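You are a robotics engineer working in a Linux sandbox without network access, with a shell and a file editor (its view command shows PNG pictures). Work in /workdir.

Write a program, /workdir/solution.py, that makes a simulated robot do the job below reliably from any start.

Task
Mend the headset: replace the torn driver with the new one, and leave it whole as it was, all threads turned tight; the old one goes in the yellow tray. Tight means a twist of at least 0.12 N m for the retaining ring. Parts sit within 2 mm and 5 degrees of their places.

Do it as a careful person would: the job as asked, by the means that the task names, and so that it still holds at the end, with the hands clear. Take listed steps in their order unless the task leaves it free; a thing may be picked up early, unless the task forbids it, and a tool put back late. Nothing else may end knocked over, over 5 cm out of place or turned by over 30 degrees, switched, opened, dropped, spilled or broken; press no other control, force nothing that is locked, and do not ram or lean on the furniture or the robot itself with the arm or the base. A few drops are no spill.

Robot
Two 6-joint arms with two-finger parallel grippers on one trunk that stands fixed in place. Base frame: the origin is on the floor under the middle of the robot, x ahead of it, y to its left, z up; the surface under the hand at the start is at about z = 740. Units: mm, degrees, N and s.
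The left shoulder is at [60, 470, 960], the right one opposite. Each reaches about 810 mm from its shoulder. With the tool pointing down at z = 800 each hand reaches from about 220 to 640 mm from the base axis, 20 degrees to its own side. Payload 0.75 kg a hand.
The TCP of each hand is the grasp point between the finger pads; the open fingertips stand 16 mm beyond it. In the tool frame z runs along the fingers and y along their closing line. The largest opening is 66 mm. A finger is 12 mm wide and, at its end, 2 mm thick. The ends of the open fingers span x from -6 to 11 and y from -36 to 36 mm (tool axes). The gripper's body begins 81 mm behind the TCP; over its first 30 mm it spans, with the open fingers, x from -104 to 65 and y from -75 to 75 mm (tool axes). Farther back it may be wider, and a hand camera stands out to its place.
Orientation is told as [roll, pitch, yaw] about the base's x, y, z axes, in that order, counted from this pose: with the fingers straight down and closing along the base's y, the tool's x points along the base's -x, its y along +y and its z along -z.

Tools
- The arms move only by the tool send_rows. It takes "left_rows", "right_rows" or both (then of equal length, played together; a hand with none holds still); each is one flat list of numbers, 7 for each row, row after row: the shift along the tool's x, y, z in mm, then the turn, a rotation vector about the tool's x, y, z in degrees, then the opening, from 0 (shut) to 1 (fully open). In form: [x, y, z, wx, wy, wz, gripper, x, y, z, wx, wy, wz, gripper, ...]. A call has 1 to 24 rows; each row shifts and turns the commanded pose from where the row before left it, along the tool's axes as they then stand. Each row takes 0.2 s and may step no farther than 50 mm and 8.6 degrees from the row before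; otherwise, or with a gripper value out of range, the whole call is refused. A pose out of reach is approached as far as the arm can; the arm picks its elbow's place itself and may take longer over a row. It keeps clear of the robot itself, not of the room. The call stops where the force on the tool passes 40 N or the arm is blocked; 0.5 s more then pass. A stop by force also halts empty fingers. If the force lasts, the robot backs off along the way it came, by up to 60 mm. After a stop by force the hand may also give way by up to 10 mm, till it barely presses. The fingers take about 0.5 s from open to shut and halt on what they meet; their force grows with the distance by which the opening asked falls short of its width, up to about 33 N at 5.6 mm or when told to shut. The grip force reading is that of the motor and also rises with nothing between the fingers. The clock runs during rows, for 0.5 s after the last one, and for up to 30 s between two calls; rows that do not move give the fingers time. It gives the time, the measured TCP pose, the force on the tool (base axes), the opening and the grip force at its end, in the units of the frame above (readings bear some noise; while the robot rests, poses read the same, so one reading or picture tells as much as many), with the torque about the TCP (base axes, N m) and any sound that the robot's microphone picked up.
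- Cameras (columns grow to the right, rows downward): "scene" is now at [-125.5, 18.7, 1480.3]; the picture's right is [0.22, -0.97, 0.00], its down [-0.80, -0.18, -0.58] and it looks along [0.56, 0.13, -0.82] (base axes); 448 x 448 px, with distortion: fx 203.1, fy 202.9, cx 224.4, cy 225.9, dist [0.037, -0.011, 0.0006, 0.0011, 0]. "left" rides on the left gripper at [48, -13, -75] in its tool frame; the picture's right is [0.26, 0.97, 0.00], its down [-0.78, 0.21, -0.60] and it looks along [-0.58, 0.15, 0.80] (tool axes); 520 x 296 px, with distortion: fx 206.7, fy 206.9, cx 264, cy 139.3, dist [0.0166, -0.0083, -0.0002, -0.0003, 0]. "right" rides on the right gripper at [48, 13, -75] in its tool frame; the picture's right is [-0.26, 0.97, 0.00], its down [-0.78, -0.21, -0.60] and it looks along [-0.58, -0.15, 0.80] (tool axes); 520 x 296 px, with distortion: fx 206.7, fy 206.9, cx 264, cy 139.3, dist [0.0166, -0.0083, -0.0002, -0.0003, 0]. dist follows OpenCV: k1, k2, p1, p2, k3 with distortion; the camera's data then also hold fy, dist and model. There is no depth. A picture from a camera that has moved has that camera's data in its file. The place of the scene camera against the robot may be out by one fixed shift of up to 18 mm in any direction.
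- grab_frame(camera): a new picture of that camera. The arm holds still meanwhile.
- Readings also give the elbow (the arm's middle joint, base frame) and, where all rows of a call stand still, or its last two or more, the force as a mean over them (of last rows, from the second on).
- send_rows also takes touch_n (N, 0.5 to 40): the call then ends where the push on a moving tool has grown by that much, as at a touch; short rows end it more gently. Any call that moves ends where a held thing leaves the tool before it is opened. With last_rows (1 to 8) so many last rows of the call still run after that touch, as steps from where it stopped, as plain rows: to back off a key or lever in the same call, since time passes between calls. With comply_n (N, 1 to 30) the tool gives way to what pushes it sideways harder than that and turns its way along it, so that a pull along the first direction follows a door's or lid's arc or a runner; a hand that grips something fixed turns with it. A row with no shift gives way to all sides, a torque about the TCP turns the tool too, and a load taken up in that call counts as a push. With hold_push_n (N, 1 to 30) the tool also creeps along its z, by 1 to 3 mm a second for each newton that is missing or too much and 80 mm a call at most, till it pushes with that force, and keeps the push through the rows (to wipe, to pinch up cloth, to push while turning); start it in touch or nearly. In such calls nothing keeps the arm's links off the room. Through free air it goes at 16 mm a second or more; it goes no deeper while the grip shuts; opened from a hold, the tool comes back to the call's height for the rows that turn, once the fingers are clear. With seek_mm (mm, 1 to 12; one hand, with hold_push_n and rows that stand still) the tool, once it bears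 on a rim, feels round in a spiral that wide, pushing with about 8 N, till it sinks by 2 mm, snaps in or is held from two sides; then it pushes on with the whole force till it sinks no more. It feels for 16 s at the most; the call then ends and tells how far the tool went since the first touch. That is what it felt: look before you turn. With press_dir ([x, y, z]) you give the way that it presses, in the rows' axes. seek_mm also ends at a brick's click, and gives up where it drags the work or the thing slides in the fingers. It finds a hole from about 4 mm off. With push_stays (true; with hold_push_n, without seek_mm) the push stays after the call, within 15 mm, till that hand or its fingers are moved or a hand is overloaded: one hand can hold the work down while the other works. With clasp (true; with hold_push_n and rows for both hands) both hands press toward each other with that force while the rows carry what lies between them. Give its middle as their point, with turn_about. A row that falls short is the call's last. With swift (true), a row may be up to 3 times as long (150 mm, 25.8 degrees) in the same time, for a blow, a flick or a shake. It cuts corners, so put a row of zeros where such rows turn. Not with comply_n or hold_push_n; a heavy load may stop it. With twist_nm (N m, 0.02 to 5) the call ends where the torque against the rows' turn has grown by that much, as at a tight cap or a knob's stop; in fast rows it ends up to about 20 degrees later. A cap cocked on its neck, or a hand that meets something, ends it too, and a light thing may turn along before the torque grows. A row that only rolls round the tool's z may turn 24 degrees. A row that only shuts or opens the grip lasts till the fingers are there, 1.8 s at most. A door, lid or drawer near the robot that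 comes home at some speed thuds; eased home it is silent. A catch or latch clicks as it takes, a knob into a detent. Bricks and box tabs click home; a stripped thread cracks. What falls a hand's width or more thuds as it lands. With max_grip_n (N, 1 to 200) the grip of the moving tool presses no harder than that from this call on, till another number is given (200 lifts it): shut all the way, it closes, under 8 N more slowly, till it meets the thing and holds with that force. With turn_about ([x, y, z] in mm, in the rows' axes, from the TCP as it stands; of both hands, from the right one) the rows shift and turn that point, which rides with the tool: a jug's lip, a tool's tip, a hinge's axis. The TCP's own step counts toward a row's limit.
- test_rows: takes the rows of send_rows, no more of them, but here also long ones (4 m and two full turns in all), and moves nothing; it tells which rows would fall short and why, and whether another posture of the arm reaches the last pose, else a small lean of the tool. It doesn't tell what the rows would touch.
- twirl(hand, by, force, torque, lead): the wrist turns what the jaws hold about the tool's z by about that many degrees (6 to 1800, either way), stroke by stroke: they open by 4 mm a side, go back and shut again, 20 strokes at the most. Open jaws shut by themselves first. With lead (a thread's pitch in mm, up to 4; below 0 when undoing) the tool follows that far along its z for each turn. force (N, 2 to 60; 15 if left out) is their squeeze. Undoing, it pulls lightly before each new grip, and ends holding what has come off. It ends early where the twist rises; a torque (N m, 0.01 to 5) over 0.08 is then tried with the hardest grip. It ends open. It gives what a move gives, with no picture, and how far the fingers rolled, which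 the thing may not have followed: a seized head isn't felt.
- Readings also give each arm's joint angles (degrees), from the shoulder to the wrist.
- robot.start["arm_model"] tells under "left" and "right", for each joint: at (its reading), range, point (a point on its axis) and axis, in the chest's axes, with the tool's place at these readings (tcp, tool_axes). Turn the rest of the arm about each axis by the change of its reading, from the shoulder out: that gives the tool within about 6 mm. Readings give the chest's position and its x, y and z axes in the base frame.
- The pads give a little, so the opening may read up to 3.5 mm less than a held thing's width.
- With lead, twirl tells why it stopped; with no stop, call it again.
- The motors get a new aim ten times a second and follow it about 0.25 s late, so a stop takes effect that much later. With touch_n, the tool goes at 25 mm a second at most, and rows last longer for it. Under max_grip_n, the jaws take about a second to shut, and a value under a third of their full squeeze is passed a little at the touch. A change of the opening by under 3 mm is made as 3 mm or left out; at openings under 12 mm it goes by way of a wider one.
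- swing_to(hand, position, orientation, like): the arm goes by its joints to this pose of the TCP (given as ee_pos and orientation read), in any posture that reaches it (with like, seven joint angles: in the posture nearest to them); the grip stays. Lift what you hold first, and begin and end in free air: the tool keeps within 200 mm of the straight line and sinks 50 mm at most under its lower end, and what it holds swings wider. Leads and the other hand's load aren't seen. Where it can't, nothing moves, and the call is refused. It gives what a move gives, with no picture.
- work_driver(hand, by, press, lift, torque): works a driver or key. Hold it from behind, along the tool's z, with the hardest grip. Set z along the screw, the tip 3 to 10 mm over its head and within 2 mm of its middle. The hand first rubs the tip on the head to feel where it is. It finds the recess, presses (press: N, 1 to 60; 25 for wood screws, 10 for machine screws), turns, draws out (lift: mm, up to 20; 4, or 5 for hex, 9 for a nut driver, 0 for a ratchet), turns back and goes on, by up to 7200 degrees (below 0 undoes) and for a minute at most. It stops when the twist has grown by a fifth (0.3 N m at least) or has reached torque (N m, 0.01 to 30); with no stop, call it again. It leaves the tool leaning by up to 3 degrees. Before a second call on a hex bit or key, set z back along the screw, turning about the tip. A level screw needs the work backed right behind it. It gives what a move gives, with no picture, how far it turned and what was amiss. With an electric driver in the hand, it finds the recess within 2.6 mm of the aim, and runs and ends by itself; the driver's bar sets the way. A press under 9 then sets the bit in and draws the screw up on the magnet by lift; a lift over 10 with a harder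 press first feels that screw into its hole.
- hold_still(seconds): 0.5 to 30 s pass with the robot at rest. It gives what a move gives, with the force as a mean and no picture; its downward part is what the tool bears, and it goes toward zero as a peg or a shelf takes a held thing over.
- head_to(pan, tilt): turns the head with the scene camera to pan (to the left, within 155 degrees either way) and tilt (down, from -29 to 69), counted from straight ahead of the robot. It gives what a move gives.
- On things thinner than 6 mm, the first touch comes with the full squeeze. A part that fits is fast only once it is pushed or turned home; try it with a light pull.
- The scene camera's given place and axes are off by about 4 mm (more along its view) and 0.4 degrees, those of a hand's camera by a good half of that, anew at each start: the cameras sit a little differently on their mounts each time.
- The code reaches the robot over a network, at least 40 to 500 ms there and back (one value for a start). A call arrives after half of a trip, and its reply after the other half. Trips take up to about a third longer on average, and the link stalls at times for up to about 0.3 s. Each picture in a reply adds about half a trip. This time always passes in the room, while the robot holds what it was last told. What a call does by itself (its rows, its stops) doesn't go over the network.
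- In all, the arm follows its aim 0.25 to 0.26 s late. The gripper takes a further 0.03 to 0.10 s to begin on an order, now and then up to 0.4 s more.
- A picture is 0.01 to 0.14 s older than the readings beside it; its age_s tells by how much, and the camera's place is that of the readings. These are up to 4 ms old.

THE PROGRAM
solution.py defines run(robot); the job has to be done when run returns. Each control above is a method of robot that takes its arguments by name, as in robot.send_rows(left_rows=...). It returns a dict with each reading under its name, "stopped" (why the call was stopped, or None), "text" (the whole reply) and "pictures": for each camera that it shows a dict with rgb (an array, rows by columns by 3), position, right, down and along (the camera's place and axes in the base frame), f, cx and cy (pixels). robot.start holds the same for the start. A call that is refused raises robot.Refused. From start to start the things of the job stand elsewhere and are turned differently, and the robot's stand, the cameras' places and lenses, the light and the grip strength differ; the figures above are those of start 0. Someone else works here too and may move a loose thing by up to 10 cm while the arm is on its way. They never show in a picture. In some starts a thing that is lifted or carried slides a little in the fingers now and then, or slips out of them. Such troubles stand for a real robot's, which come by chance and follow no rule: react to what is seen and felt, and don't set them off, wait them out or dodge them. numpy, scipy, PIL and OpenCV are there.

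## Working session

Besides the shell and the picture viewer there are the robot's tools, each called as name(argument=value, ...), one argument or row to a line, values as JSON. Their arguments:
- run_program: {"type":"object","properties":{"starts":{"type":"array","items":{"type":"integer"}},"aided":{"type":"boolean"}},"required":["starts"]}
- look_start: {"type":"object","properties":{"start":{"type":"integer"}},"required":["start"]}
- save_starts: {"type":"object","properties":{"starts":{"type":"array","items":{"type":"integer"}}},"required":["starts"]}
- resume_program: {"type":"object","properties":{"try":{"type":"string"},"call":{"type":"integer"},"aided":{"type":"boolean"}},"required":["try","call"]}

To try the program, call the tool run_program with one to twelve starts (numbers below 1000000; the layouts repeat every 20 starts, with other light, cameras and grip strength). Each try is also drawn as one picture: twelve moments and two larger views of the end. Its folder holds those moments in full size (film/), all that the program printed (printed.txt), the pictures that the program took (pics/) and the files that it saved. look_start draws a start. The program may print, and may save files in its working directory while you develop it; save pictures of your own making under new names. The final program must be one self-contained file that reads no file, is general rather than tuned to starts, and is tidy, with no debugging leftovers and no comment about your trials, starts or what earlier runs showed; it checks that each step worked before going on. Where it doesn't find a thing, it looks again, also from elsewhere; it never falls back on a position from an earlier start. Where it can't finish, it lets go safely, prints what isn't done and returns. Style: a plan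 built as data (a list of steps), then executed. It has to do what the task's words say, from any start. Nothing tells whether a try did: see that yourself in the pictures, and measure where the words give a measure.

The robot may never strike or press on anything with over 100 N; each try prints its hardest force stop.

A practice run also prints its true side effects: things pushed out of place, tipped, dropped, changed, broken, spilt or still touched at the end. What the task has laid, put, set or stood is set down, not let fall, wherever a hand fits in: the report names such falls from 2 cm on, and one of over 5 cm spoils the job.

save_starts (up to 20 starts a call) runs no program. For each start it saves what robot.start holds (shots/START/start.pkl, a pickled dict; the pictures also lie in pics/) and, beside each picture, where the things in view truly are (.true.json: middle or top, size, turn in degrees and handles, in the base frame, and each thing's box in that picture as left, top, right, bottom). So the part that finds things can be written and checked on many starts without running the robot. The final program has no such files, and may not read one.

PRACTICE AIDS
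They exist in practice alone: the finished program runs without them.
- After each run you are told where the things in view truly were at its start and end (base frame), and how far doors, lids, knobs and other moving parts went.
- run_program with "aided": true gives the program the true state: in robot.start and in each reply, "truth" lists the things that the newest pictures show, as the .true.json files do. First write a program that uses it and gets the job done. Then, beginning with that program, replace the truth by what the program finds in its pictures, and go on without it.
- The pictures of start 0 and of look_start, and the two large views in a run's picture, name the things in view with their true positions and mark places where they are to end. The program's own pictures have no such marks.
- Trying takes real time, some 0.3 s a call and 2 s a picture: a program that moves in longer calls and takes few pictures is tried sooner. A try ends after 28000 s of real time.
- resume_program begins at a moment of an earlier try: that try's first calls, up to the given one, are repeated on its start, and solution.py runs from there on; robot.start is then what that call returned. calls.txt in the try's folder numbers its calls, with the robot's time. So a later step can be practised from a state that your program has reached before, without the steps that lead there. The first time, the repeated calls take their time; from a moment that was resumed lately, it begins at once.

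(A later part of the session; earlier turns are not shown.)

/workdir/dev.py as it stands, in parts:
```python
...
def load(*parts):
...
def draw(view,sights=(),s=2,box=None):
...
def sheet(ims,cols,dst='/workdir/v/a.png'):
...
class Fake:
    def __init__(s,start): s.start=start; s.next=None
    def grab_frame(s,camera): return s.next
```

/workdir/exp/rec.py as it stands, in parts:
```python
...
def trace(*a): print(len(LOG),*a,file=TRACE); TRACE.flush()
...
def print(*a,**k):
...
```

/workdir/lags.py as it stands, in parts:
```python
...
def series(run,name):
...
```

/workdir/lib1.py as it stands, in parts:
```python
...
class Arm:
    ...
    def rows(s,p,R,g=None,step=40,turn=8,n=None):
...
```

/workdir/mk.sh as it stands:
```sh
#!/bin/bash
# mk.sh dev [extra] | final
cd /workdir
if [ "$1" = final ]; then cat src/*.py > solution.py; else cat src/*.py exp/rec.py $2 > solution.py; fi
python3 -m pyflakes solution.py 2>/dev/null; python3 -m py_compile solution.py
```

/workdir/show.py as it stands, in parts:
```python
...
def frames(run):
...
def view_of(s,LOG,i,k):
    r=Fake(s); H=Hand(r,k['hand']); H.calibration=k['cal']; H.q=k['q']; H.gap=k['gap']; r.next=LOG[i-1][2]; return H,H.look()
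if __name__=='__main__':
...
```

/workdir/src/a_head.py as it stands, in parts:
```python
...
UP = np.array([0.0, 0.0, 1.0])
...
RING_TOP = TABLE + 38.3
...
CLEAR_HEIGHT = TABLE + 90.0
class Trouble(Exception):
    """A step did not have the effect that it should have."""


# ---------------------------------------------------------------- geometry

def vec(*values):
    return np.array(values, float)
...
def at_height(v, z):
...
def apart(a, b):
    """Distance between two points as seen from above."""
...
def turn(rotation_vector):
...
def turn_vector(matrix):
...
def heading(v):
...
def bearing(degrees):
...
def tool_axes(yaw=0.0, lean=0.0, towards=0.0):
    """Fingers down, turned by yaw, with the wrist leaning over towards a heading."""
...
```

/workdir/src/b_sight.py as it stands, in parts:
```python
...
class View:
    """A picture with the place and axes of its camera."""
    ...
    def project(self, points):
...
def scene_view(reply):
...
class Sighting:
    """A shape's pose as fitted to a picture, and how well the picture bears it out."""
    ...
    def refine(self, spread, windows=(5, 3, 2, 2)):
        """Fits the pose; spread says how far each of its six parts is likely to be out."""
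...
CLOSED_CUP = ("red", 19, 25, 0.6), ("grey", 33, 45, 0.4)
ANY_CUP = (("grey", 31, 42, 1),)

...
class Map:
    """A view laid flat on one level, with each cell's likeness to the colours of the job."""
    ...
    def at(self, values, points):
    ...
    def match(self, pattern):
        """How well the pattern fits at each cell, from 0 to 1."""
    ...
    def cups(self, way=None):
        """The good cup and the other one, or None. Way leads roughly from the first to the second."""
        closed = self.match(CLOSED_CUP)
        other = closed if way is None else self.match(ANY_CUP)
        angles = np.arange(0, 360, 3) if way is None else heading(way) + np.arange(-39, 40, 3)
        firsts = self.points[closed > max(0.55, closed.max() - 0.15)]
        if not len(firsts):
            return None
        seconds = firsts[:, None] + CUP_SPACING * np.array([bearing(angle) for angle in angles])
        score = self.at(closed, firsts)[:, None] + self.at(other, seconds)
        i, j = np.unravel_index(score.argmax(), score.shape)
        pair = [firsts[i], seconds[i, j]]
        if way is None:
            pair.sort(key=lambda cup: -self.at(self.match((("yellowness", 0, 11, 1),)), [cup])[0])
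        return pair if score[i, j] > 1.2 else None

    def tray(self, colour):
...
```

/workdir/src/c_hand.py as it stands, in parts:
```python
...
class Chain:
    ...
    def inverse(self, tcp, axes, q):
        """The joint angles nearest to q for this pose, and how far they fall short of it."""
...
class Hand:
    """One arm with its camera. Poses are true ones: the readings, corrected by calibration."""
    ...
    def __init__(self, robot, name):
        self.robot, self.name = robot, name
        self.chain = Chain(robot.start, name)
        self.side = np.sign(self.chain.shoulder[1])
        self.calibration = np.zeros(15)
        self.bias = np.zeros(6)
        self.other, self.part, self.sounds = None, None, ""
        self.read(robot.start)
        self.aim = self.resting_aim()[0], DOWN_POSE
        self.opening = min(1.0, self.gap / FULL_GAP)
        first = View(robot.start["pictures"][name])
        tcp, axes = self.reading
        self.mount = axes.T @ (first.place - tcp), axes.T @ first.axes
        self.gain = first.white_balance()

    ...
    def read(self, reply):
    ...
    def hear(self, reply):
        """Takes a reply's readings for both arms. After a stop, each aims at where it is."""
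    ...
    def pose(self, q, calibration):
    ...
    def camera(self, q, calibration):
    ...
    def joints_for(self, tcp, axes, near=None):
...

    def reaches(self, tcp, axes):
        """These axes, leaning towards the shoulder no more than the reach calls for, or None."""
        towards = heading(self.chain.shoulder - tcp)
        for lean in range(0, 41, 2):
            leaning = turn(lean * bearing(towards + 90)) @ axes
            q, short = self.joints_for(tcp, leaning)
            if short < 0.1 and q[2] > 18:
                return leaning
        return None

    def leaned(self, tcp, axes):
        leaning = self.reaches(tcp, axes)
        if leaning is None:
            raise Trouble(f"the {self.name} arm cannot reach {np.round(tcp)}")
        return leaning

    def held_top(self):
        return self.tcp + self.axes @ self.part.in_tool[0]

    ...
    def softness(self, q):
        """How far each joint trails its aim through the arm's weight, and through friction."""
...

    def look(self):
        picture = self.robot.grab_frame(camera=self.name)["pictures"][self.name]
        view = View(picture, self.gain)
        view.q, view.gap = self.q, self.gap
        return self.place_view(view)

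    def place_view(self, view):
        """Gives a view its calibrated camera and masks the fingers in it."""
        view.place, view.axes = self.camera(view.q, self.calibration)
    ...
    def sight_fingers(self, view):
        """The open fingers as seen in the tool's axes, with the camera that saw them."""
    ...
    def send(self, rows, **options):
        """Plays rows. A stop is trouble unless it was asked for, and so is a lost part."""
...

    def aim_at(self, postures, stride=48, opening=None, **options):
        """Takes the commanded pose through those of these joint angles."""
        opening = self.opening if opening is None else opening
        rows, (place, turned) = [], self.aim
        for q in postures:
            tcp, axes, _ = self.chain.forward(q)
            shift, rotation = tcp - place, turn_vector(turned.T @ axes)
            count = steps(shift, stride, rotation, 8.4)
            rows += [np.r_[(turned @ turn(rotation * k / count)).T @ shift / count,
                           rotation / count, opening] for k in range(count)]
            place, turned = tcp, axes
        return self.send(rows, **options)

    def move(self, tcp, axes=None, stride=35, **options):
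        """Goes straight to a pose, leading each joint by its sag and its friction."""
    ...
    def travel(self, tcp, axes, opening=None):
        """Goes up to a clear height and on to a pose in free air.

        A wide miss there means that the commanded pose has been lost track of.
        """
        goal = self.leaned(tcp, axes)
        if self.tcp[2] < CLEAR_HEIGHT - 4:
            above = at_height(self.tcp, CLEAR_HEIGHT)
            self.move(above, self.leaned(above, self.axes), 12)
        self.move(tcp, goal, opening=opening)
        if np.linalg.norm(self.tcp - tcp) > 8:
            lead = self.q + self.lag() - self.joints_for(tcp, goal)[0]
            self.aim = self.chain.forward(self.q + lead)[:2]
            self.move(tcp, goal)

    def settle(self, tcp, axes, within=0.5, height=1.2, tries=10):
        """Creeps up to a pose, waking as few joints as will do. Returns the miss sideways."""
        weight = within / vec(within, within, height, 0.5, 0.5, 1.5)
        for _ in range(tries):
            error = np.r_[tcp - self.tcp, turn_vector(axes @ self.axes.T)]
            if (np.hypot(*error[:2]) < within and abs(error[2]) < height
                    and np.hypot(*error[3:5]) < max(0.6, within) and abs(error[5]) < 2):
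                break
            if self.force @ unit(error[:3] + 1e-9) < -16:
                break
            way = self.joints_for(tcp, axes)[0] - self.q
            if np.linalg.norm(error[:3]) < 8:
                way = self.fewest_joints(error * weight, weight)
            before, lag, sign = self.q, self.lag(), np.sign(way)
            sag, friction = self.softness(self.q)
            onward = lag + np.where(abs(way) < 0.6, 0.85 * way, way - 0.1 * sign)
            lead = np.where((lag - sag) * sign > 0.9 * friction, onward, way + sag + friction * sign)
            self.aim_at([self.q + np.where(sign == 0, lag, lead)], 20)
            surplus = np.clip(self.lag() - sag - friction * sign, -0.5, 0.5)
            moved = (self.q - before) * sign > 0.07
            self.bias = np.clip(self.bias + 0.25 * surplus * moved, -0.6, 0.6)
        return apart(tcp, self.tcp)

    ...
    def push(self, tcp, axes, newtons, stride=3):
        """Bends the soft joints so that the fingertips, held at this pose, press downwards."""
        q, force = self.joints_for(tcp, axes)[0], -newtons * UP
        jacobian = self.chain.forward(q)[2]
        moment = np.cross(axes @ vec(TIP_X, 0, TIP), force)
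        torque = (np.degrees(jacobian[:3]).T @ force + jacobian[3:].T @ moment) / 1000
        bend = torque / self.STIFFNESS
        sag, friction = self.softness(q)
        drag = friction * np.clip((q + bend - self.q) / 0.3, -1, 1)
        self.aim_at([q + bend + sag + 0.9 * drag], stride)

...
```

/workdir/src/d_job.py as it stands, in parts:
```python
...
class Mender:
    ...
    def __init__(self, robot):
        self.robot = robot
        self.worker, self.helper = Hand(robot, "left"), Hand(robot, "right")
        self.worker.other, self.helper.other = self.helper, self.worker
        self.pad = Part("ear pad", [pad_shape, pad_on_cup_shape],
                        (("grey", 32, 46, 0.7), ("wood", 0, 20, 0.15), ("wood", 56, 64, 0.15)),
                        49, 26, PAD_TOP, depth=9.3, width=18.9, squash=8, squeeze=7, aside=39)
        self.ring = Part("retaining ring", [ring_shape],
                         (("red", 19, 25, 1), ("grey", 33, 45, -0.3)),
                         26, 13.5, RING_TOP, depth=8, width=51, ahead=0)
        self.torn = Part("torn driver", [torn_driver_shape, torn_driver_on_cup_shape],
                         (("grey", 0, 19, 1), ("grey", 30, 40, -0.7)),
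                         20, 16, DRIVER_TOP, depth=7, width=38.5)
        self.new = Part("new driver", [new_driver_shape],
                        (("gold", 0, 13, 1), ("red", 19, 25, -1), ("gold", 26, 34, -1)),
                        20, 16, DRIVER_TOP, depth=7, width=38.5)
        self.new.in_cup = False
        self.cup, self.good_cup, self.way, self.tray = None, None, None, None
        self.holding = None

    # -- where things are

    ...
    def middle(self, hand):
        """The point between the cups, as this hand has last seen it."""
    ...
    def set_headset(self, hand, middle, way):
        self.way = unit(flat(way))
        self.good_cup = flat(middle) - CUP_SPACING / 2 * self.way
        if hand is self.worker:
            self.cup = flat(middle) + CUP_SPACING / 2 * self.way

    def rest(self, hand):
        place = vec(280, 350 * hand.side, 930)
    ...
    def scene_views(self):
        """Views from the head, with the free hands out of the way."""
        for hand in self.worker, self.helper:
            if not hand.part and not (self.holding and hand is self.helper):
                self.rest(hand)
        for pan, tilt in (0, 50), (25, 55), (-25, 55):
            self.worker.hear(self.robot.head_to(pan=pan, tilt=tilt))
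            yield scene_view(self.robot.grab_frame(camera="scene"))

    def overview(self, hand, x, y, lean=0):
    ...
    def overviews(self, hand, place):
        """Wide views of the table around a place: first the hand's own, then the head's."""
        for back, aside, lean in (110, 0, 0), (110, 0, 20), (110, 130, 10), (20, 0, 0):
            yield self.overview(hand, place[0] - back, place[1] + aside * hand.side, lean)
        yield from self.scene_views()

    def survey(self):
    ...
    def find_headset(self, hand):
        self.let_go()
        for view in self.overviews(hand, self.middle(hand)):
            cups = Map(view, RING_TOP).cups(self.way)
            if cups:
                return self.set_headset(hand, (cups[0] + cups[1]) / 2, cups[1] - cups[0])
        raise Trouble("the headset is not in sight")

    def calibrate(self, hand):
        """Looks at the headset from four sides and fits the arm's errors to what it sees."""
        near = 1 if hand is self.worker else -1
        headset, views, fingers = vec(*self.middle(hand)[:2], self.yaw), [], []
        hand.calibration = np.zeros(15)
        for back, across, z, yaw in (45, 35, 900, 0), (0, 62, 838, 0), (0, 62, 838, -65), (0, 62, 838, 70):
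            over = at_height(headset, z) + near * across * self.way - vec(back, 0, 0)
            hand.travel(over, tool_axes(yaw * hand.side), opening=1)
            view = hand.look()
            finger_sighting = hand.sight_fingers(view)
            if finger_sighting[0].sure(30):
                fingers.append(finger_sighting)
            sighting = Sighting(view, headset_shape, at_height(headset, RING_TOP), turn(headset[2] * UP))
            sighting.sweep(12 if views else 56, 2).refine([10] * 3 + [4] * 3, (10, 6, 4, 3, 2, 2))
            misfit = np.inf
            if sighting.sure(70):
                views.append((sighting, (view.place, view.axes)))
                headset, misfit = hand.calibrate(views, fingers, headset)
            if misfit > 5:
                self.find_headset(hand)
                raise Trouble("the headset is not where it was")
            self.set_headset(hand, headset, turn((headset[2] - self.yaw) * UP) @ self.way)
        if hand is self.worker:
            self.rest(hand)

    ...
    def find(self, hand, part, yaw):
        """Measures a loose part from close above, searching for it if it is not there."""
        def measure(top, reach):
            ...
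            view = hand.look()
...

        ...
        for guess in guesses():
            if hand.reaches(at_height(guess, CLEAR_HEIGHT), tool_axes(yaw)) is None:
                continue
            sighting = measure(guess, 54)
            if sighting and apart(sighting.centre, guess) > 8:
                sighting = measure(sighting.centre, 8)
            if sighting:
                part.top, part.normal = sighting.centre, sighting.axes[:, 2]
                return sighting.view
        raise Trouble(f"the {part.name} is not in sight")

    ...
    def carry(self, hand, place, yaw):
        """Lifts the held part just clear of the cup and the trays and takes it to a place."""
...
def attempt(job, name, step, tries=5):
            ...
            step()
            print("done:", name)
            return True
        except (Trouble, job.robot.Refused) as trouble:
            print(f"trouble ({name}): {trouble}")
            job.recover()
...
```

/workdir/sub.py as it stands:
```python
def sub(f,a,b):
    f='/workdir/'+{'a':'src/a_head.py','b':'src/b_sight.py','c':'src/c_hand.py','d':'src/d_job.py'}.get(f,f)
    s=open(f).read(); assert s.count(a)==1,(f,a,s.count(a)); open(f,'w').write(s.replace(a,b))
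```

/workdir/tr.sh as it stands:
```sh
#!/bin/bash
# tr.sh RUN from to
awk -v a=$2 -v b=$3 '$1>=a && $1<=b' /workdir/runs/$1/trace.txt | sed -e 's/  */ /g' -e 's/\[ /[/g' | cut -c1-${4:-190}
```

View /workdir/v/a.png

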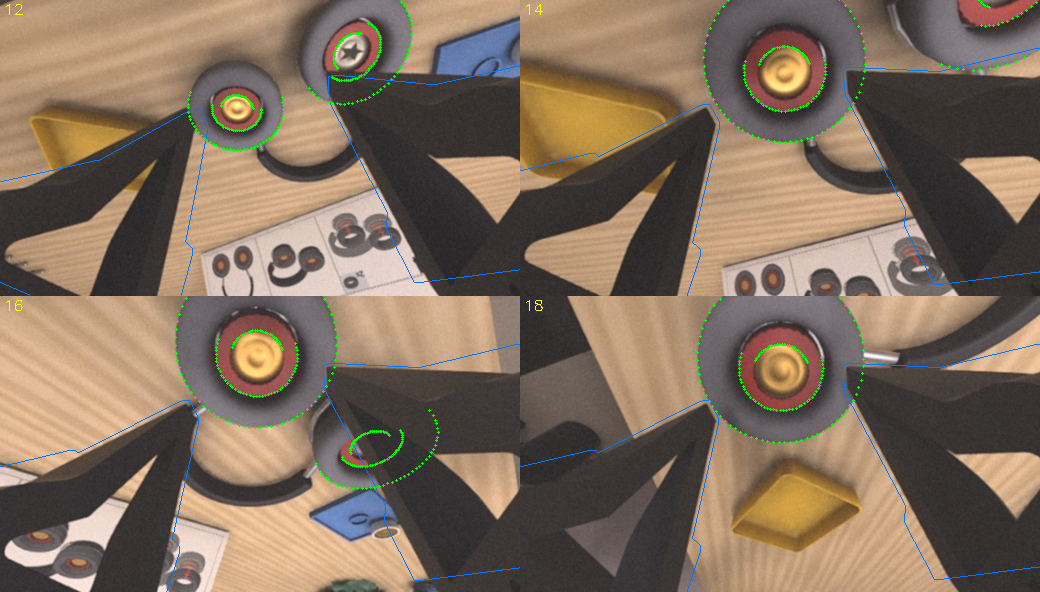

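```bash
cd /workdir && for f in runs/01[456]*/trace.txt; do echo -n "$(echo $f | cut -d/ -f2 | cut -c10-): "; grep "  cal" $f | head -8 | sed 's/.*float64(\([0-9]*\.[0-9]\).*/\1/' | tr '\n' ' '; echo -n " | "; done; echo; cat > resid.py <<'E'
from dev import *
from lags import series
from show import frames,view_of
import sys
# residuals of the calibration views against the final calibration, with the joints' lag
run,name=sys.argv[1:3]
s,LOG,N=pickle.load(open(f'runs/{run}/log.pkl','rb'))
S={d['i']:d for d in series(run,name)}
looks={i:k for t,i,k in N if t=='snap look' and k['hand']==name}
V=[];Fi=[];D=[]
for t,i,k in N:
    if t=='sight' and k['shape']=='headset_shape' and k['index'] in looks:
        H,v=view_of(s,LOG,k['index'],looks[k['index']]); Fi.append(H.sight_fingers(v))
        si=Sighting(v,headset_shape,k['centre'],k['axes']).refine([10]*3+[4]*3,(3,2,2)); V.append((si,(v.place,v.axes))); D.append((k['index'],S[k['index']-1]))
H.calibration=np.zeros(15); hs=vec(*V[0][0].centre[:2],heading(V[0][0].axes[:,0]))
for _ in range(2): hs,m=H.calibrate(V,Fi,hs)
print(H.calibration,hs,m)
for (si,fr),(i,d) in zip(V,D):
    cam=H.camera(si.view.q,H.calibration); carry=cam[1]@fr[1].T
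    c=cam[0]+carry@(si.centre-fr[0]); ax=carry@si.axes
    cup=c+H.side*62*ax[:,1]; ref=at_height(hs,RING_TOP)+H.side*62*turn(hs[2]*UP)[:,1]
    print(i,'cup',cup-ref,'rot',turn_vector(ax@turn(hs[2]*UP).T),'dir',np.sign(d['qa']-d['q']-H.softness(d['q'])[0]),'q',d['q'].round(0))
E
python3 resid.py 016_start32 right | cut -c1-170;  python3 resid.py 016_start26 right | cut -c1-170
```

```text
1: 0.0 1.4 1.4 1.6 0.1 0.9 0.9 1.3  | 14: 0.0 1.2 1.4 1.5 0.1 0.6 0.8 1.2  | 3: 0.1 0.6 1.6 1.4 0.1 0.8 1.0 2.3  | 9: 0.1 1.8 2.6 2.6 0.1 1.4 2.2 2.4  | 0: 0.0 1.0 1.6 1.5 0.1 2.3 2.2 2.0  | 1: 0.0 1.3 1.3 1.6 0.1 1.1 1.3 1.7  | 2: 0.1 1.2 1.9 2.0 0.1 0.6 0.6 1.5  | 3: 0.1 0.4 0.9 0.9 0.1 0.9 1.1 1.9  | 4: 0.1 2.7 2.8 3.0 0.0 1.9 1.8 1.8  | 5: 0.2 1.6 1.6 1.8 0.1 2.2 2.3 2.6  | 26: 0.0 1.8 2.5 2.7 0.1 4.5 8.6  | 27: 0.0 0.3 0.9 1.1 0.0 38.7 0.0 0.3  | 28: 0.0 1.1 1.4 1.4 0.1 1.0 1.1 1.4  | 30: 0.1 1.5 1.7 1.7 0.3 3.0 2.7 2.6  | 31: 0.1 1.9 2.1 2.1 0.0 1.5 1.9 2.0  | 32: 0.0 2.2 2.7 2.6 0.1 2.2 2.6 8.6  | 33: 0.0 0.8 1.2 1.9 0.0 1.0 1.4 1.9  | 35: 0.1 1.6 1.9 2.2 0.2 1.3 2.6 3.1  | 36: 0.1 1.0 0.8 0.9 0.0 1.4 1.6 2.0  | 37: 0.0 1.1 1.7 1.9 0.1 0.8 1.6 2.7  | 38: 0.0 0.8 0.8 1.1 0.1 1.7 2.0 2.1  | 39: 0.0 1.3 1.7 1.5 0.2 2.5 1.8 1.6  | 
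[-0.01  0.96 -1.18  0.73  2.19 -0.5  -4.73  1.67  2.05 -0.33 -0.02  0.04  0.   -0.    5.07] [399.87  76.6   12.28] 17.287343737306827
12 cup [-0.66 -0.23 -1.2 ] rot [ 0.08 -0.88  0.02] dir [ 1.  1. -1. -1.  1.  1.] q [60. 55. 33. -0. 86. 59.]
14 cup [ 0.01 -0.75  0.05] rot [-0.02 -0.31 -0.02] dir [-1.  1. -1. -1.  1.  1.] q [54. 63. 29. -1. 86. 53.]
16 cup [-0.21 -0.22 -0.44] rot [-0.07 -0.43 -0.14] dir [-1. -1. -1.  1.  1. -1.] q [ 54.  62.  30.  -1.  84. -10.]
18 cup [1.48 1.45 3.19] rot [-0.81  0.17  0.03] dir [-1.  1.  1.  1. -1.  1.] q [ 54.  68.  19.  -1.  91. 125.]
22 cup [-0.24 -0.03 -0.6 ] rot [ 0.09 -0.44  0.03] dir [-1.  1. -1. -1.  1. -1.] q [59. 58. 27. -0. 92. 59.]
24 cup [-0.18 -0.53  0.35] rot [ 0.04 -0.22 -0.07] dir [ 1.  1. -1. -1.  1.  1.] q [54. 65. 25. -1. 88. 54.]
26 cup [ 0.25  0.07 -0.  ] rot [ 0.02 -0.64 -0.05] dir [ 1. -1.  1.  1.  1. -1.] q [ 54.  62.  30.  -1.  84. -11.]
28 cup [ 0.21 -0.55 -3.06] rot [-1.36  0.68  0.06] dir [-1. -1.  1.  1. -1.  1.] q [ 54.  68.  20.  -1.  91. 124.]
32 cup [-0.68 -0.09 -0.19] rot [ 0.01 -0.58  0.01] dir [-1. -1.  1. -1. -1.  1.] q [59. 61. 20. -0. 97. 59.]
34 cup [0.29 0.4  2.71] rot [ 0.07 -0.34 -0.01] dir [-1. -1.  1. -1. -1. -1.] q [54. 67. 22. -1. 89. 54.]
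36 cup [ 0.03  0.13 -0.13] rot [ 0.05 -0.32 -0.02] dir [-1. -1.  1.  1. -1. -1.] q [ 54.  64.  27.  -0.  86. -10.]
40 cup [0.34 1.14 1.04] rot [ 0.43 -0.59  0.13] dir [ 1.  1. -1. -1.  1.  1.] q [59. 56. 30.  0. 89. 59.]
42 cup [-0.59 -1.12 -1.64] rot [-0.22 -0.18 -0.12] dir [-1.  1.  1. -1. -1. -1.] q [54. 65. 24. -1. 88. 54.]
44 cup [ 0.12  0.27 -0.02] rot [ 0.05 -0.49 -0.14] dir [ 1. -1.  1.  1. -1. -1.] q [ 54.  65.  25.  -1.  88. -11.]
46 cup [-0.1  -0.48 -0.05] rot [-1.63  0.58  0.04] dir [-1. -1.  1.  1. -1.  1.] q [ 54.  65.  23.  -1.  89. 124.]
50 cup [-0.85  0.93 -0.87] rot [ 0.36 -0.79  0.14] dir [ 1.  1.  1. -1. -1.  1.] q [59. 57. 28.  0. 93. 59.]
52 cup [0.91 0.67 5.41] rot [ 0.23 -0.49  0.02] dir [-1. -1.  1. -1. -1. -1.] q [54. 65. 25. -1. 87. 54.]
[ 0.01  0.36 -0.49 -2.87 -0.46 -6.47  0.13  1.7  -2.22 -0.13 -0.05 -0.27 -0.    0.    1.63] [399.49 145.95  -8.38] 8.632726599723194
12 cup [ 0.74 -0.18 -2.86] rot [-0.26 -0.56  0.25] dir [ 1.  1. -1. -1.  1.  1.] q [65. 61. 23.  0. 77. 65.]
14 cup [ 0.03 -0.01  0.22] rot [ 0.17 -0.48 -0.01] dir [ 1.  1. -1. -1.  1.  1.] q [59. 66. 24.  4. 79. 61.]
16 cup [-0.15  0.22  0.01] rot [-0.09 -0.76 -0.14] dir [ 1.  1. -1. -1.  1. -1.] q [59. 67. 21.  4. 78. -1.]
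```

```bash
cd /workdir && cat > drift.py <<'E'
from dev import *
import sys
for run in sys.argv[1:]:
    s,LOG,N=pickle.load(open(f'runs/{run}/log.pkl','rb'))
    Hs={n:Hand(Fake(s),n) for n in ('left','right')}; out=[]
    for i,(n,k,o) in enumerate(LOG):
        if n=='grab_frame' and k['camera'] in Hs:
            H=Hs[k['camera']]; v=View(o['pictures'][k['camera']]); tcp,ax=H.reading
            d=v.place-(tcp+ax@H.mount[0]); r=turn_vector(v.axes@(ax@H.mount[1]).T)
            if np.linalg.norm(d)>0.5: out.append(f"{i+1}{H.name[0]}:{np.linalg.norm(d):.1f}mm/{np.linalg.norm(r):.1f}/q3={H.q[2]:.0f}")
            keys=list(o)
        if 'left_ee_pos' in o:
            for H in Hs.values(): H.read(o)
    print(run,*out)
print(keys,[k for k in o.get('pictures',{})])
E
python3 drift.py 016_start32 016_start26 016_start27 015_start1 016_start35 015_start3; ./tr.sh 016_start27 13 20 140 | grep -v move; ./tr.sh 016_start39 128 172 130 | grep -v "  move\|settle"
```

```text
016_start32 3l:0.7mm/0.2/q3=79 5l:0.9mm/0.1/q3=91 7l:0.9mm/0.2/q3=89 9l:1.1mm/0.2/q3=89 12r:1.3mm/0.1/q3=33 16r:1.0mm/0.2/q3=30 18r:3.5mm/0.3/q3=19 24r:0.6mm/0.1/q3=25 26r:0.7mm/0.2/q3=30 28r:3.8mm/0.4/q3=20 30r:0.6mm/0.2/q3=24 32r:1.1mm/0.5/q3=20 34r:2.1mm/0.1/q3=22 36r:0.7mm/0.2/q3=27 40r:1.2mm/0.1/q3=30 42r:2.1mm/0.3/q3=24 44r:0.8mm/0.2/q3=25 46r:0.8mm/0.3/q3=23 48r:0.6mm/0.2/q3=26 50r:0.6mm/0.1/q3=28 52r:5.0mm/0.3/q3=25 54r:2.0mm/0.1/q3=28
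016_start26 5l:0.9mm/0.4/q3=102 7l:1.4mm/0.1/q3=103 9l:1.3mm/0.1/q3=102 12r:2.6mm/0.4/q3=23 16r:1.0mm/0.3/q3=21 18r:0.5mm/0.2/q3=24
016_start27 6l:0.9mm/0.0/q3=70 10l:1.1mm/0.1/q3=72 12l:1.3mm/0.2/q3=72 15r:4.4mm/0.7/q3=24 20r:1.0mm/0.1/q3=25 22r:0.6mm/0.2/q3=30 28r:1.0mm/0.1/q3=26 30l:0.5mm/0.2/q3=125 32r:0.6mm/0.2/q3=76 40l:0.8mm/0.1/q3=72 62l:0.5mm/0.1/q3=72 93l:2.2mm/0.5/q3=106 104l:0.6mm/0.1/q3=92 133r:0.9mm/0.1/q3=83 136r:0.6mm/0.1/q3=85 145r:0.5mm/0.1/q3=64 159r:1.1mm/0.2/q3=77 167l:1.0mm/0.1/q3=72 169l:1.2mm/0.2/q3=101 171l:1.5mm/0.2/q3=97 174l:1.3mm/0.1/q3=98 189l:0.5mm/0.1/q3=73 205l:0.6mm/0.0/q3=74 222l:1.7mm/0.1/q3=72 224l:1.6mm/0.2/q3=105 227l:1.7mm/0.1/q3=106 237l:1.7mm/0.2/q3=73 240l:1.7mm/0.2/q3=74 270l:0.5mm/0.2/q3=72 272l:0.9mm/0.0/q3=127 290l:0.7mm/0.1/q3=77 294l:0.6mm/0.1/q3=77 302l:0.7mm/0.2/q3=72
015_start1 3l:0.9mm/0.1/q3=39 5l:0.5mm/0.1/q3=34 7l:0.8mm/0.1/q3=36 9l:0.8mm/0.2/q3=35 12r:0.6mm/0.1/q3=65 18r:0.6mm/0.2/q3=68 20l:0.6mm/0.1/q3=110 22r:1.1mm/0.2/q3=94 29l:0.9mm/0.1/q3=37 45l:0.6mm/0.1/q3=122 52l:0.9mm/0.1/q3=110 55l:1.5mm/0.2/q3=37 94l:1.0mm/0.2/q3=138 104l:0.8mm/0.1/q3=61 106l:0.6mm/0.1/q3=36 126l:0.8mm/0.0/q3=67 136r:1.0mm/0.1/q3=98 138r:0.9mm/0.2/q3=64 140r:0.9mm/0.1/q3=66 162r:0.7mm/0.1/q3=80 175l:1.0mm/0.2/q3=111 177r:1.2mm/0.2/q3=94 184l:1.1mm/0.1/q3=38 186l:1.0mm/0.2/q3=88 188l:0.7mm/0.1/q3=86 201l:0.5mm/0.1/q3=38 211l:0.5mm/0.1/q3=38 218l:0.6mm/0.1/q3=36 221l:1.2mm/0.1/q3=36 224l:1.0mm/0.1/q3=137 227l:1.1mm/0.4/q3=139 242l:1.1mm/0.1/q3=39 253l:1.7mm/0.4/q3=39 259l:1.0mm/0.1/q3=37 270l:0.7mm/0.1/q3=36 306l:1.1mm/0.1/q3=117 308l:0.6mm/0.0/q3=118 311l:0.8mm/0.1/q3=122 331l:0.7mm/0.1/q3=38
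016_start35 7l:0.8mm/0.2/q3=104 9l:1.5mm/0.1/q3=104 12r:1.0mm/0.3/q3=30 16r:2.4mm/0.3/q3=26 18r:1.3mm/0.2/q3=26 20l:0.7mm/0.1/q3=130 53l:1.1mm/0.3/q3=130 56l:0.8mm/0.1/q3=105 97l:1.7mm/0.1/q3=134 107l:0.6mm/0.2/q3=103 109l:1.1mm/0.1/q3=105 134r:0.6mm/0.1/q3=81 153r:0.7mm/0.1/q3=63 164r:0.6mm/0.1/q3=62 167l:0.6mm/0.2/q3=130 169r:1.3mm/0.2/q3=81 176l:0.9mm/0.0/q3=105 178l:1.5mm/0.1/q3=109 180l:1.3mm/0.1/q3=106 183l:1.5mm/0.2/q3=108 214l:1.8mm/0.2/q3=105 216l:1.8mm/0.1/q3=132 219l:1.8mm/0.1/q3=134 229l:1.7mm/0.2/q3=106 233l:1.4mm/0.2/q3=106 274l:0.5mm/0.1/q3=104 277l:0.8mm/0.2/q3=105 279l:0.8mm/0.1/q3=132 281l:0.8mm/0.3/q3=128 285l:0.8mm/0.1/q3=131 288l:1.2mm/0.2/q3=127 328l:0.8mm/0.1/q3=105
015_start3 7l:1.0mm/0.1/q3=88 9l:1.3mm/0.0/q3=88 12r:0.5mm/0.0/q3=54 14r:0.9mm/0.1/q3=64 16r:1.1mm/0.1/q3=65 18r:1.0mm/0.2/q3=64 20l:0.6mm/0.1/q3=123 29l:1.1mm/0.1/q3=89 51l:0.6mm/0.1/q3=89 77l:1.2mm/0.1/q3=125 112r:0.9mm/0.1/q3=110 120r:0.5mm/0.1/q3=70 132r:0.6mm/0.1/q3=99 134r:0.8mm/0.1/q3=99 145l:0.6mm/0.1/q3=123 147r:0.9mm/0.1/q3=96 154l:0.8mm/0.0/q3=89 156l:1.0mm/0.1/q3=104 158l:1.5mm/0.1/q3=102 161l:1.7mm/0.1/q3=104 188l:1.6mm/0.1/q3=88 190l:1.3mm/0.1/q3=124 193l:1.6mm/0.1/q3=126 202l:1.5mm/0.1/q3=89 205l:1.3mm/0.2/q3=89 230l:0.5mm/0.1/q3=88 233l:0.6mm/0.1/q3=88 257l:0.6mm/0.0/q3=95 264l:0.6mm/0.0/q3=88 274l:0.6mm/0.1/q3=88
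['stopped', 'text', 'taken', 'truth', 'pictures'] []
13 done: calibrate the working arm
15 look r [387.4 38.3 896.8] new[470,306,754]/8/0 reta[454,130,771]/-103/0 ear[454,130,777]/-103/0 torn[454,130,767]/-103/0
15 sight open_fingers 59 0.87 [-0.58 3.12 1.29] [0.2 0.1]
15 sight headset 188 0.99 [435. 50.97 757. ] [-4.6 2.2]
15 cal [-0. -1.06 -0.67 0.53 -3.25 0.36 0.53 -2.94 -1.26 -0.08 -0.01 0.29 -0.02 0.02 0.55] (array([445.89, 71.18, -10.37]), np.float64(0.048
17 look r [437.1 9.8 840.7] new[470,306,754]/8/0 reta[454,130,771]/-103/0 ear[454,130,777]/-103/0 torn[454,130,767]/-103/0
17 sight open_fingers 66 0.97 [0.02 0.01 0.01] [0. 0.1]
17 sight headset 145 0.99 [450.68 77.92 794. ] [1.8 -1.2]
17 cal [-0.28 0.49 -0.23 1. -5.46 -6.25 0.24 -2.77 -1.38 -0.02 0.17 0.37 -0. -0.05 4.23] (array([446.2 , 79.69, -4.34]), np.float64(38.78390
20 look r [331.6 72.3 951. ] new[470,306,754]/8/0 reta[454,130,771]/-103/0 ear[454,130,777]/-103/0 torn[454,130,767]/-103/0
20 trouble (calibrate the helping arm): the headset is not where it was
128 look r [239.7 83.2 830.7] new[350,330,754]/-53/0 reta[460,409,747]/-61/0 ear[272,644,753]/-99/0 torn[251,78,748]/-61/0
128 sight torn_driver 72 1.0 [242.58 83.39 755.66] [-0.3 -1.1]
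129 move r to [246. 83. 787.] err [-0.2 0.4 0.3]
131 look r [246. 84.2 777.5] new[350,330,754]/-53/0 reta[460,409,747]/-61/0 ear[272,644,753]/-99/0 torn[251,78,748]/-61/0
131 sight torn_driver 49 0.68 [242.64 83.28 757.4 ] [0.3 -0.3]
132 move r to [246. 83. 767.] err [0.4 0.7 1.6]
135 gap 0 r p [246. 83.8 767.6] tilt 0.4 lag [0.17 -1.78 -0.81 -0.01 0.07 0.46] F [3.2 8.5 -0.3] Tz 0.07 gap 38.2
136 move r to [246. 84. 780.] err [0.3 1.4 0.5]
137 move r to [246. 85. 810.] err [-0.3 0.1 -1. ]
138 move r to [255. 66. 809.] err [-1.3 1.5 0.1]
139 move r to [242. 28. 809.] err [-0.7 1.4 1.9]
140 reply send_rows ['stopped in row 3 (right hand): the held thing left the tool; the commanded pose is now the measured one']
140 trouble (put the torn driver in the yellow tray): the torn driver slipped out of the fingers
142 move r to [246. -13. 831.] err [-0.1 0.4 -0.4]
143 move r to [298. -162. 955.] err [2. 1.2 -0.8]
144 look r [300.4 -160.6 954.2] new[350,330,754]/-53/0 reta[460,409,747]/-61/0 ear[272,644,753]/-99/0 torn[246,-29,748]/-20/0
145 move r to [242. -12. 830.] err [-1.7 -0.9 1.2]
146 look r [240.5 -13.1 831.2] new[350,330,754]/-53/0 reta[460,409,747]/-61/0 ear[272,644,753]/-99/0 torn[246,-29,748]/-20/0
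146 sight torn_driver 70 0.97 [238.64 -25.22 756.8 ] [-0.2 -1. ]
147 move r to [239. -25. 830.] err [-1.1 1.2 0. ]
148 look r [237.5 -24.1 830. ] new[350,330,754]/-53/0 reta[460,409,747]/-61/0 ear[272,644,753]/-99/0 torn[246,-29,748]/-20/0
148 sight torn_driver 72 1.0 [238.76 -23.8 756.31] [-0.2 -0.6]
149 move r to [242. -24. 787.] err [-0.8 -0.5 -1.2]
151 look r [241.8 -23.2 779.7] new[350,330,754]/-53/0 reta[460,409,747]/-61/0 ear[272,644,753]/-99/0 torn[246,-29,748]/-20/0
151 sight torn_driver 48 0.67 [239.31 -24.98 756.73] [-0. -0.]
152 move r to [242. -24. 767.] err [0.1 0.5 -0.1]
159 gap 0 r p [242.2 -22.8 765.4] tilt 0.4 lag [-0.25 -1.84 -0.2 0.3 -0.1 0.3 ] F [1.6 4.8 0. ] Tz 0.06 gap 38.2
160 move r to [242. -23. 777.] err [0.6 1.2 0.5]
161 move r to [243. -22. 807.] err [-0.1 0.3 -1. ]
162 move r to [412. -160. 807.] err [1.9 0.7 0.4]
163 look r [414. -159.5 807.1] new[350,330,754]/-53/0 reta[460,409,747]/-61/0 ear[272,644,753]/-99/0 torn[419,-167,789]/0/0
164 move r to [412. -160. 779.] err [1.8 0. 0.9]
165 look r [414. -160.1 779.9] new[350,330,754]/-53/0 reta[460,409,747]/-61/0 ear[272,644,753]/-99/0 torn[418,-168,762]/0/0
165 sight torn_driver 43 0.86 [412.75 -160.46 771.83] [0.5 -1.4]
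167 push 4 err [0.97 0.87 1.76] r p [411.2 -159.8 769.8] tilt 1.2 lag [-0.06 0.06 0.61 0.2 -0.45 0.26] F [-1.4 -1.9 11.3] Tz -0.03
169 move r to [409. -162. 783.] err [0.8 1.1 0.2]
170 move r to [409. -161. 830.] err [0. 1.1 0.7]
171 move r to [410. -160. 830.] err [1.6 -0.9 0.9]
172 look r [411.4 -161.1 830.9] new[350,330,754]/-53/0 reta[460,409,747]/-61/0 ear[272,644,753]/-99/0 torn[415,-167,752]/0/0
172 sight torn_driver 72 1.0 [409.44 -159.94 761.1 ] [1.2 -3.6]
172 done: put the torn driver in the yellow tray
```

```bash
cd /workdir && cat > drift2.py <<'E'
from dev import *
import sys
for run in sys.argv[1:]:
    s,LOG,N=pickle.load(open(f'runs/{run}/log.pkl','rb'))
    Hs={n:Hand(Fake(s),n) for n in ('left','right')}; pend={}
    for i,(n,k,o) in enumerate(LOG):
        if n=='grab_frame' and k['camera'] in Hs:
            H=Hs[k['camera']]; v=View(o['pictures'][k['camera']]); ax=v.axes@H.mount[1].T; tcp=v.place-ax@H.mount[0]
            pend[H.name]=(i+1,tcp-H.reading[0],H.chain.inverse(tcp,ax,H.q)[0]-H.q,o['pictures'][k['camera']].get('age_s'))
        if 'left_ee_pos' in o:
            for H in Hs.values():
                old=H.reading[0]; q=H.q; H.read(o)
                if H.name+'_rows' not in k:
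                    if H.name in pend or (i and H.name+'_rows' in LOG[i-1][1]): print(i+1,H.name[0],'later',H.reading[0]-old,H.q-q,'pic',pend.get(H.name,[''])[:3])
                pend.pop(H.name,None)
E
python3 drift2.py 016_start35 | sed 's/array//g; s/  */ /g' | cut -c1-190 | head -24
```

```text
2 r later [-0.8 -0.8 -0.9] [-0.07 -0.12 0.31 0. -0.19 -0.18] pic ['']
11 l later [-0.7 0.7 0.1] [-0.1 -0.14 0.1 0.06 0.11 -0.24] pic ['']
19 r later [-0.1 0.2 -0.2] [ 0.04 -0.11 0.25 -0.07 -0.22 0.13] pic (18, ([0.06, 1.42, 0.08]), ([ 0.07, 0.58, -1.16, -0.03, 0.42, 0.18]))
21 l later [ 0.2 -0.1 1.4] [-0.03 -0.16 -0.15 0.05 0.17 -0.06] pic (20, ([-0.3 , 0.45, 0.52]), ([-0.05, -0.08, -0.04, -0.01, 0.2 , -0.05]))
29 r later [ 0. -0.3 0.2] [ 0.01 -0.1 0.1 -0.15 -0.06 0.19] pic ['']
54 l later [ 0.3 -0.5 0.4] [-0.04 0.25 -0.31 0.16 0.32 0.09] pic (53, ([0.53, 0.18, 0.37]), ([-0.15, 0.25, -0.3 , 0.08, 0.34, -0.03]))
55 r later [0. 0. 0.] [ 0. 0. -0.01 -0.02 0. -0.12] pic ['']
102 l later [ 0.3 -0.1 0.3] [ 0.03 -0.05 -0.01 -0.12 -0.01 0.14] pic ['']
105 r later [-0.5 -0.6 0.1] [-0.04 -0.06 0.03 -0.04 0.16 -0.02] pic ['']
133 l later [-1.1 1.4 -0.3] [-0.31 -0.05 0.1 0.23 0.29 -0.42] pic ['']
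166 r later [-0.7 -0.6 -0.4] [-0.05 -0.13 0.21 0. -0.07 -0.05] pic ['']
168 l later [0.2 0. 1.1] [-0.02 -0.05 -0.18 0. 0.23 -0.03] pic (167, ([-0.02, 0.37, 0.43]), ([-0.03, 0.06, -0.14, -0.06, 0.27, -0.04]))
175 r later [0. 0. 0.] [ 0.05 -0.06 0.07 -0.18 -0.16 0.17] pic ['']
212 l later [-0.4 0.3 -0.2] [ 0.04 -0.02 0.08 -0.09 0.01 0. ] pic (211, ([-0.02, 0.38, 0.19]), ([-0.02, 0.01, -0.07, -0.03, 0.21, -0.07]))
213 r later [0. 0. 0.] [-0.02 0.04 -0.07 -0. 0.1 0.08] pic ['']
242 l later [0. 0. 0.] [-0. -0. 0. 0.01 -0. -0.21] pic ['']
243 r later [ 0. -0.1 0.1] [-0.02 -0.04 0.11 0.21 -0.04 -0.21] pic ['']
255 l later [0. 0. 0.] [-0. 0. -0. 0. 0. -0.] pic ['']
256 r later [0. 0.1 0. ] [ 0.01 0.02 -0.03 -0.01 0. 0.02] pic ['']
275 l later [ 0. -0.2 -0.1] [ 0.02 0.03 -0.03 0. -0. -0.08] pic (274, ([-0.04, 0.15, -0.53]), ([-0.01, 0.06, 0.03, -0. , -0.06, -0.07]))
276 r later [0. 0. 0.] [0. 0. 0. 0. 0. 0.] pic ['']
329 l later [-0.5 0.2 -0.1] [ 0.03 -0.06 0.13 -0. -0.07 0.03] pic (328, ([-0.39, 0.71, -0.32]), ([-0.01, -0.03, 0.12, -0.05, 0.01, -0.03]))
332 r later [ 0. -1. 0.] [-0.07 -0.02 0.01 -0.19 0.12 -0.08] pic ['']
```

```bash
cd /workdir && cat > moved.py <<'E'
import sys,glob,re,numpy as np
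for f in sorted(glob.glob(f'runs/{sys.argv[1]}*/trace.txt')):
    last={};out=[]
    for l in open(f):
        if ' look ' in l:
            for n,p in re.findall(r'(new|reta|ear|torn)\[([-\d,]*)\]',l):
                p=np.array(p.split(','),float)
                if n in last and last[n][2]<757 and p[2]<757 and np.linalg.norm(p-last[n])>4: out.append(f"{l.split()[0]}:{n}{last[n][:2]}->{p[:2]}")
                last[n]=p
    if out: print(f.split('/')[1],*out)
E
python3 moved.py 01 | cut -c1-200; python3 sv.py 016_start26 1 1 None 18
```

```text
011_start3 103:reta[516. 155.]->[519. 156.] 133:torn[264.  12.]->[262.  12.] 331:ear[293. 220.]->[298. 219.]
013_start1 115:reta[329. 491.]->[325. 491.]
013_start14 95:reta[284. 569.]->[284. 568.]
013_start3 121:torn[254.  25.]->[257.  24.]
013_start9 120:torn[247.  69.]->[248.  68.] 146:torn[248.  68.]->[189.  36.]
014_start14 92:reta[470. 547.]->[471. 547.] 127:torn[298.  -9.]->[300. -10.]
014_start3 93:reta[300. 243.]->[301. 241.] 121:torn[259.   8.]->[258.   6.]
014_start9 104:reta[383. 352.]->[382. 352.]
015_start0 116:torn[309. -58.]->[308. -58.]
015_start1 224:ear[341. 245.]->[371. 302.]
015_start2 97:reta[297. 206.]->[299. 205.]
015_start3 112:torn[259.  16.]->[260.  11.]
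015_start4 123:torn[268.  -8.]->[268.  -8.]
015_start5 117:torn[270.  40.]->[272.  41.]
016_start28 86:reta[304. 266.]->[303. 265.] 111:torn[277.   6.]->[273.   7.]
016_start30 93:reta[471. 388.]->[472. 388.] 116:torn[261.  28.]->[261.  28.]
016_start31 103:reta[468. 462.]->[466. 462.] 205:ear[330. 352.]->[332. 405.]
016_start33 123:torn[307. -70.]->[307. -74.]
016_start35 134:torn[322. -57.]->[319. -56.] 279:ear[299. 641.]->[350. 564.]
016_start36 120:torn[274.  26.]->[273.  26.]
016_start39 102:reta[462. 411.]->[460. 409.] 144:torn[251.  78.]->[246. -29.]
```

View /workdir/v/a.png

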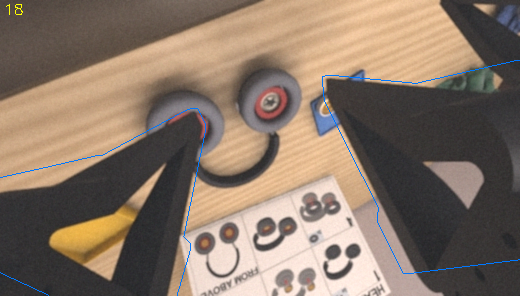

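```bash
cd /workdir && python3 - <<'E'
from sub import sub
sub('b','ANY_CUP = (("grey", 31, 42, 1),)','ANY_CUP = ("grey", 31, 42, 1), ("wood", 0, 20, -1)')
sub('b','''        return pair if score[i, j] > 1.2 else None
''','''        return pair if self.at(other, seconds)[i, j] > 0.55 and score[i, j] > 1.25 else None
''')
sub('c','''    def look(self):
        picture''','''    def look(self):
        """A picture from the hand's camera, taken once the arm has come to rest."""
        for _ in range(4):
            before = self.tcp
            self.hear(self.robot.hold_still(seconds=0.6))
            if np.linalg.norm(self.tcp - before) < 1.2:
                break
        picture''')
sub('c','''    def aim_at(self, postures, stride=48, opening=None, **options):
        """Takes the commanded pose through those of these joint angles."""''','''    def aim_at(self, postures, stride=48, opening=None, pause=0, **options):
        """Takes the commanded pose through those of these joint angles, then waits some rows."""''')
sub('c','''        return self.send(rows, **options)

    def move''','''        return self.send(rows + [np.r_[np.zeros(6), opening]] * pause, **options)

    def move''')
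sub('c','np.where(sign == 0, lag, lead)], 20)','np.where(sign == 0, lag, lead)], 20, pause=2)')
sub('c','sag + 0.9 * drag], stride)','sag + 0.9 * drag], stride, pause=2)')
sub('c','''    def reaches(self, tcp, axes):
''','''    def reaches(self, tcp, axes, elbow=18):
''')
sub('c','q[2] > 18:','q[2] > elbow:')
sub('c','''        leaning = self.reaches(tcp, axes)
        if leaning is None:
            raise Trouble(f"the {self.name} arm cannot reach {np.round(tcp)}")
        return leaning
''','''        for least in elbow, 18:
            leaning = self.reaches(tcp, axes, least)
            if leaning is not None:
                return leaning
        raise Trouble(f"the {self.name} arm cannot reach {np.round(tcp)}")
''')
sub('c','def leaned(self, tcp, axes):','def leaned(self, tcp, axes, elbow=18):')
sub('c','goal = self.leaned(tcp, axes)','goal = self.leaned(tcp, axes, 30)')
sub('d','''        for back, aside, lean in (110, 0, 0), (110, 0, 20), (110, 130, 10), (20, 0, 0):
            yield self.overview(hand, place[0] - back, place[1] + aside * hand.side, lean)
        yield from self.scene_views()
''','''        stands = [(110, 0, 0), (110, 0, 20), (20, 0, 0), (110, 130, 10)]
        first = self.troubles % len(stands)
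        for back, aside, lean in stands[first:] + stands[:first]:
            try:
                view = self.overview(hand, place[0] - back, place[1] + aside * hand.side, lean)
            except OutOfReach:
                continue
            yield view
        yield from self.scene_views()
''')
sub('d','''        self.holding = None

    # -- where''','''        self.holding, self.troubles = None, 0

    # -- where''')
sub('d','''        for view in self.overviews(hand, self.middle(hand)):
            cups = Map(view, RING_TOP).cups(self.way)
''','''        for view in self.overviews(hand, self.middle(hand)) if hand.calibrated else self.scene_views():
            cups = Map(view, RING_TOP).cups(None if self.pad.in_cup else self.way)
''')
sub('d','''            if misfit > 5:
''','''            if misfit > 10:
''')
sub('d','''        if hand is self.worker:
            self.rest(hand)

    def sight_cup''','''        hand.calibrated = True
        if hand is self.worker:
            self.rest(hand)

    def sight_cup''')
sub('c','''        self.calibration = np.zeros(15)
        self.bias''','''        self.calibration, self.calibrated = np.zeros(15), False
        self.bias''')
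sub('d','''        for hand in self.worker, self.helper:
            if hand is self.helper and self.holding:
                continue
''','''        self.troubles += 1
        for hand in self.worker, self.helper:
            if hand is self.helper and self.holding:
                continue
''')
sub('d','''        try:
            step()
            print("done:", name)
''','''        try:
            step()
            job.troubles = 0
            print("done:", name)
''')
sub('d','''            if hand.reaches(at_height(guess, CLEAR_HEIGHT), tool_axes(yaw)) is None:
                continue
            sighting = measure(guess, 54)
            if sighting and apart(sighting.centre, guess) > 8:
                sighting = measure(sighting.centre, 8)
            if sighting:
                part.top, part.normal = sighting.centre, sighting.axes[:, 2]
                return sighting.view
''','''            with contextlib.suppress(OutOfReach):
                sighting = measure(guess, 54)
                if sighting and apart(sighting.centre, guess) > 8:
                    sighting = measure(sighting.centre, 8)
                if sighting:
                    part.top, part.normal = sighting.centre, sighting.axes[:, 2]
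                    return sighting.view
''')
s=open('src/c_hand.py').read()
a=s.index('    def reaches('); b=s.index('    def held_top')
s=s[:a]+'''    def leaned(self, tcp, axes, elbow=18):
        """These axes, leaning towards the shoulder as far as it takes to keep the elbow bent."""
        towards = heading(self.chain.shoulder - tcp)
        for least, lean in itertools.product((elbow, 18), range(0, 41, 2)):
            leaning = turn(lean * bearing(towards + 90)) @ axes
            q, short = self.joints_for(tcp, leaning)
            if short < 0.1 and q[2] > least:
                return leaning
        raise OutOfReach(f"the {self.name} arm cannot reach {np.round(tcp)}")

'''+s[b:]
s=s.replace('''            raise Trouble(f"the {self.name} arm cannot reach''','''            raise OutOfReach(f"the {self.name} arm cannot reach''')
open('src/c_hand.py','w').write(s)
sub('a','''    """A step did not have the effect that it should have."""
''','''    """A step did not have the effect that it should have."""


class OutOfReach(Trouble):
    """An arm cannot get to a pose."""
''')
sub('dev.py','    def grab_frame','    def hold_still(s,seconds): raise KeyError\n    def grab_frame')
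sub('show.py','return H,H.look()',"v=View(r.next['pictures'][H.name],H.gain); v.q,v.gap=H.q,H.gap; return H,H.place_view(v)")
E
./mk.sh dev; cat > tcups.py <<'E'
from dev import *
from show import frames,view_of
import sys,json,collections
from multiprocessing import Pool
def tr(T):
    g=[t for t in T if t['name']=='good driver']; h=[t for t in T if t['name']=='studio headset']
    return np.array(g[0]['centre']),bearing(h[0]['yaw']+180)
def one(d):
    run=d.split('/')[1]; s,LOG,F=frames(run); g,way=tr(s['truth']); out=[]
    views=[(0,'scene',scene_view(s),True)]
    for t,i,k in F:
        H,v=view_of(s,LOG,i,k)
        if H.pose(v.q,H.calibration)[0][2]>940: views.append((i,'hand',v,i<30))
    for i,kind,v,closed in views:
        c=Map(v,RING_TOP).cups(None if closed else way)
        out.append((kind,closed,'none' if c is None else 'ok' if apart(c[0],g)<35 and apart(c[1],g+124*way)<35 else 'WRONG',run,i))
    return out
R=sum(Pool(8).map(one,sorted(glob.glob('runs/01[56]*'))),[])
print(collections.Counter(r[:3] for r in R)); print([r for r in R if r[2]=='WRONG'])
E
python3 tcups.py
```

```text
Counter({('hand', False, 'none'): 55, ('scene', True, 'ok'): 18, ('hand', True, 'none'): 16, ('hand', False, 'ok'): 16, ('hand', False, 'WRONG'): 1, ('hand', True, 'WRONG'): 1, ('hand', True, 'ok'): 1})
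[('hand', False, 'WRONG', '015_start2', 97), ('hand', True, 'WRONG', '016_start27', 20)]
```

```bash
cd /workdir && cat > tc2.py <<'E'
from dev import *
from show import frames,view_of
import sys
ims=[]
for a in sys.argv[1:]:
    run,i,closed=a.split(':'); s,LOG,F=frames(run); k=[k for t,j,k in F if j==int(i)][0]; H,v=view_of(s,LOG,int(i),k)
    h=[t for t in s['truth'] if t['name']=='studio headset'][0]; way=bearing(h['yaw']+180)
    M=Map(v,RING_TOP); c=M.cups(None if int(closed) else way); im=draw(v,(),1)
    for p,col in zip(c or [],((0,255,0),(255,0,255))): cv2.circle(im,tuple(v.project(p).round().astype(int).tolist()),4,col,-1); print(p,M.at(M.match(CLOSED_CUP),[p]),M.at(M.match(ANY_CUP),[p]))
    ims.append(im)
sheet(ims,2)
E
python3 tc2.py 015_start2:97:0 016_start27:20:1
```

```text
[555.  -50.  778.3] [0.57] [0.76]
[633.04  46.37 778.3 ] [0.4] [1.]
[447.04  41.68 778.3 ] [0.99] [0.69]
[460.  165.  778.3] [0.95] [0.79]
```

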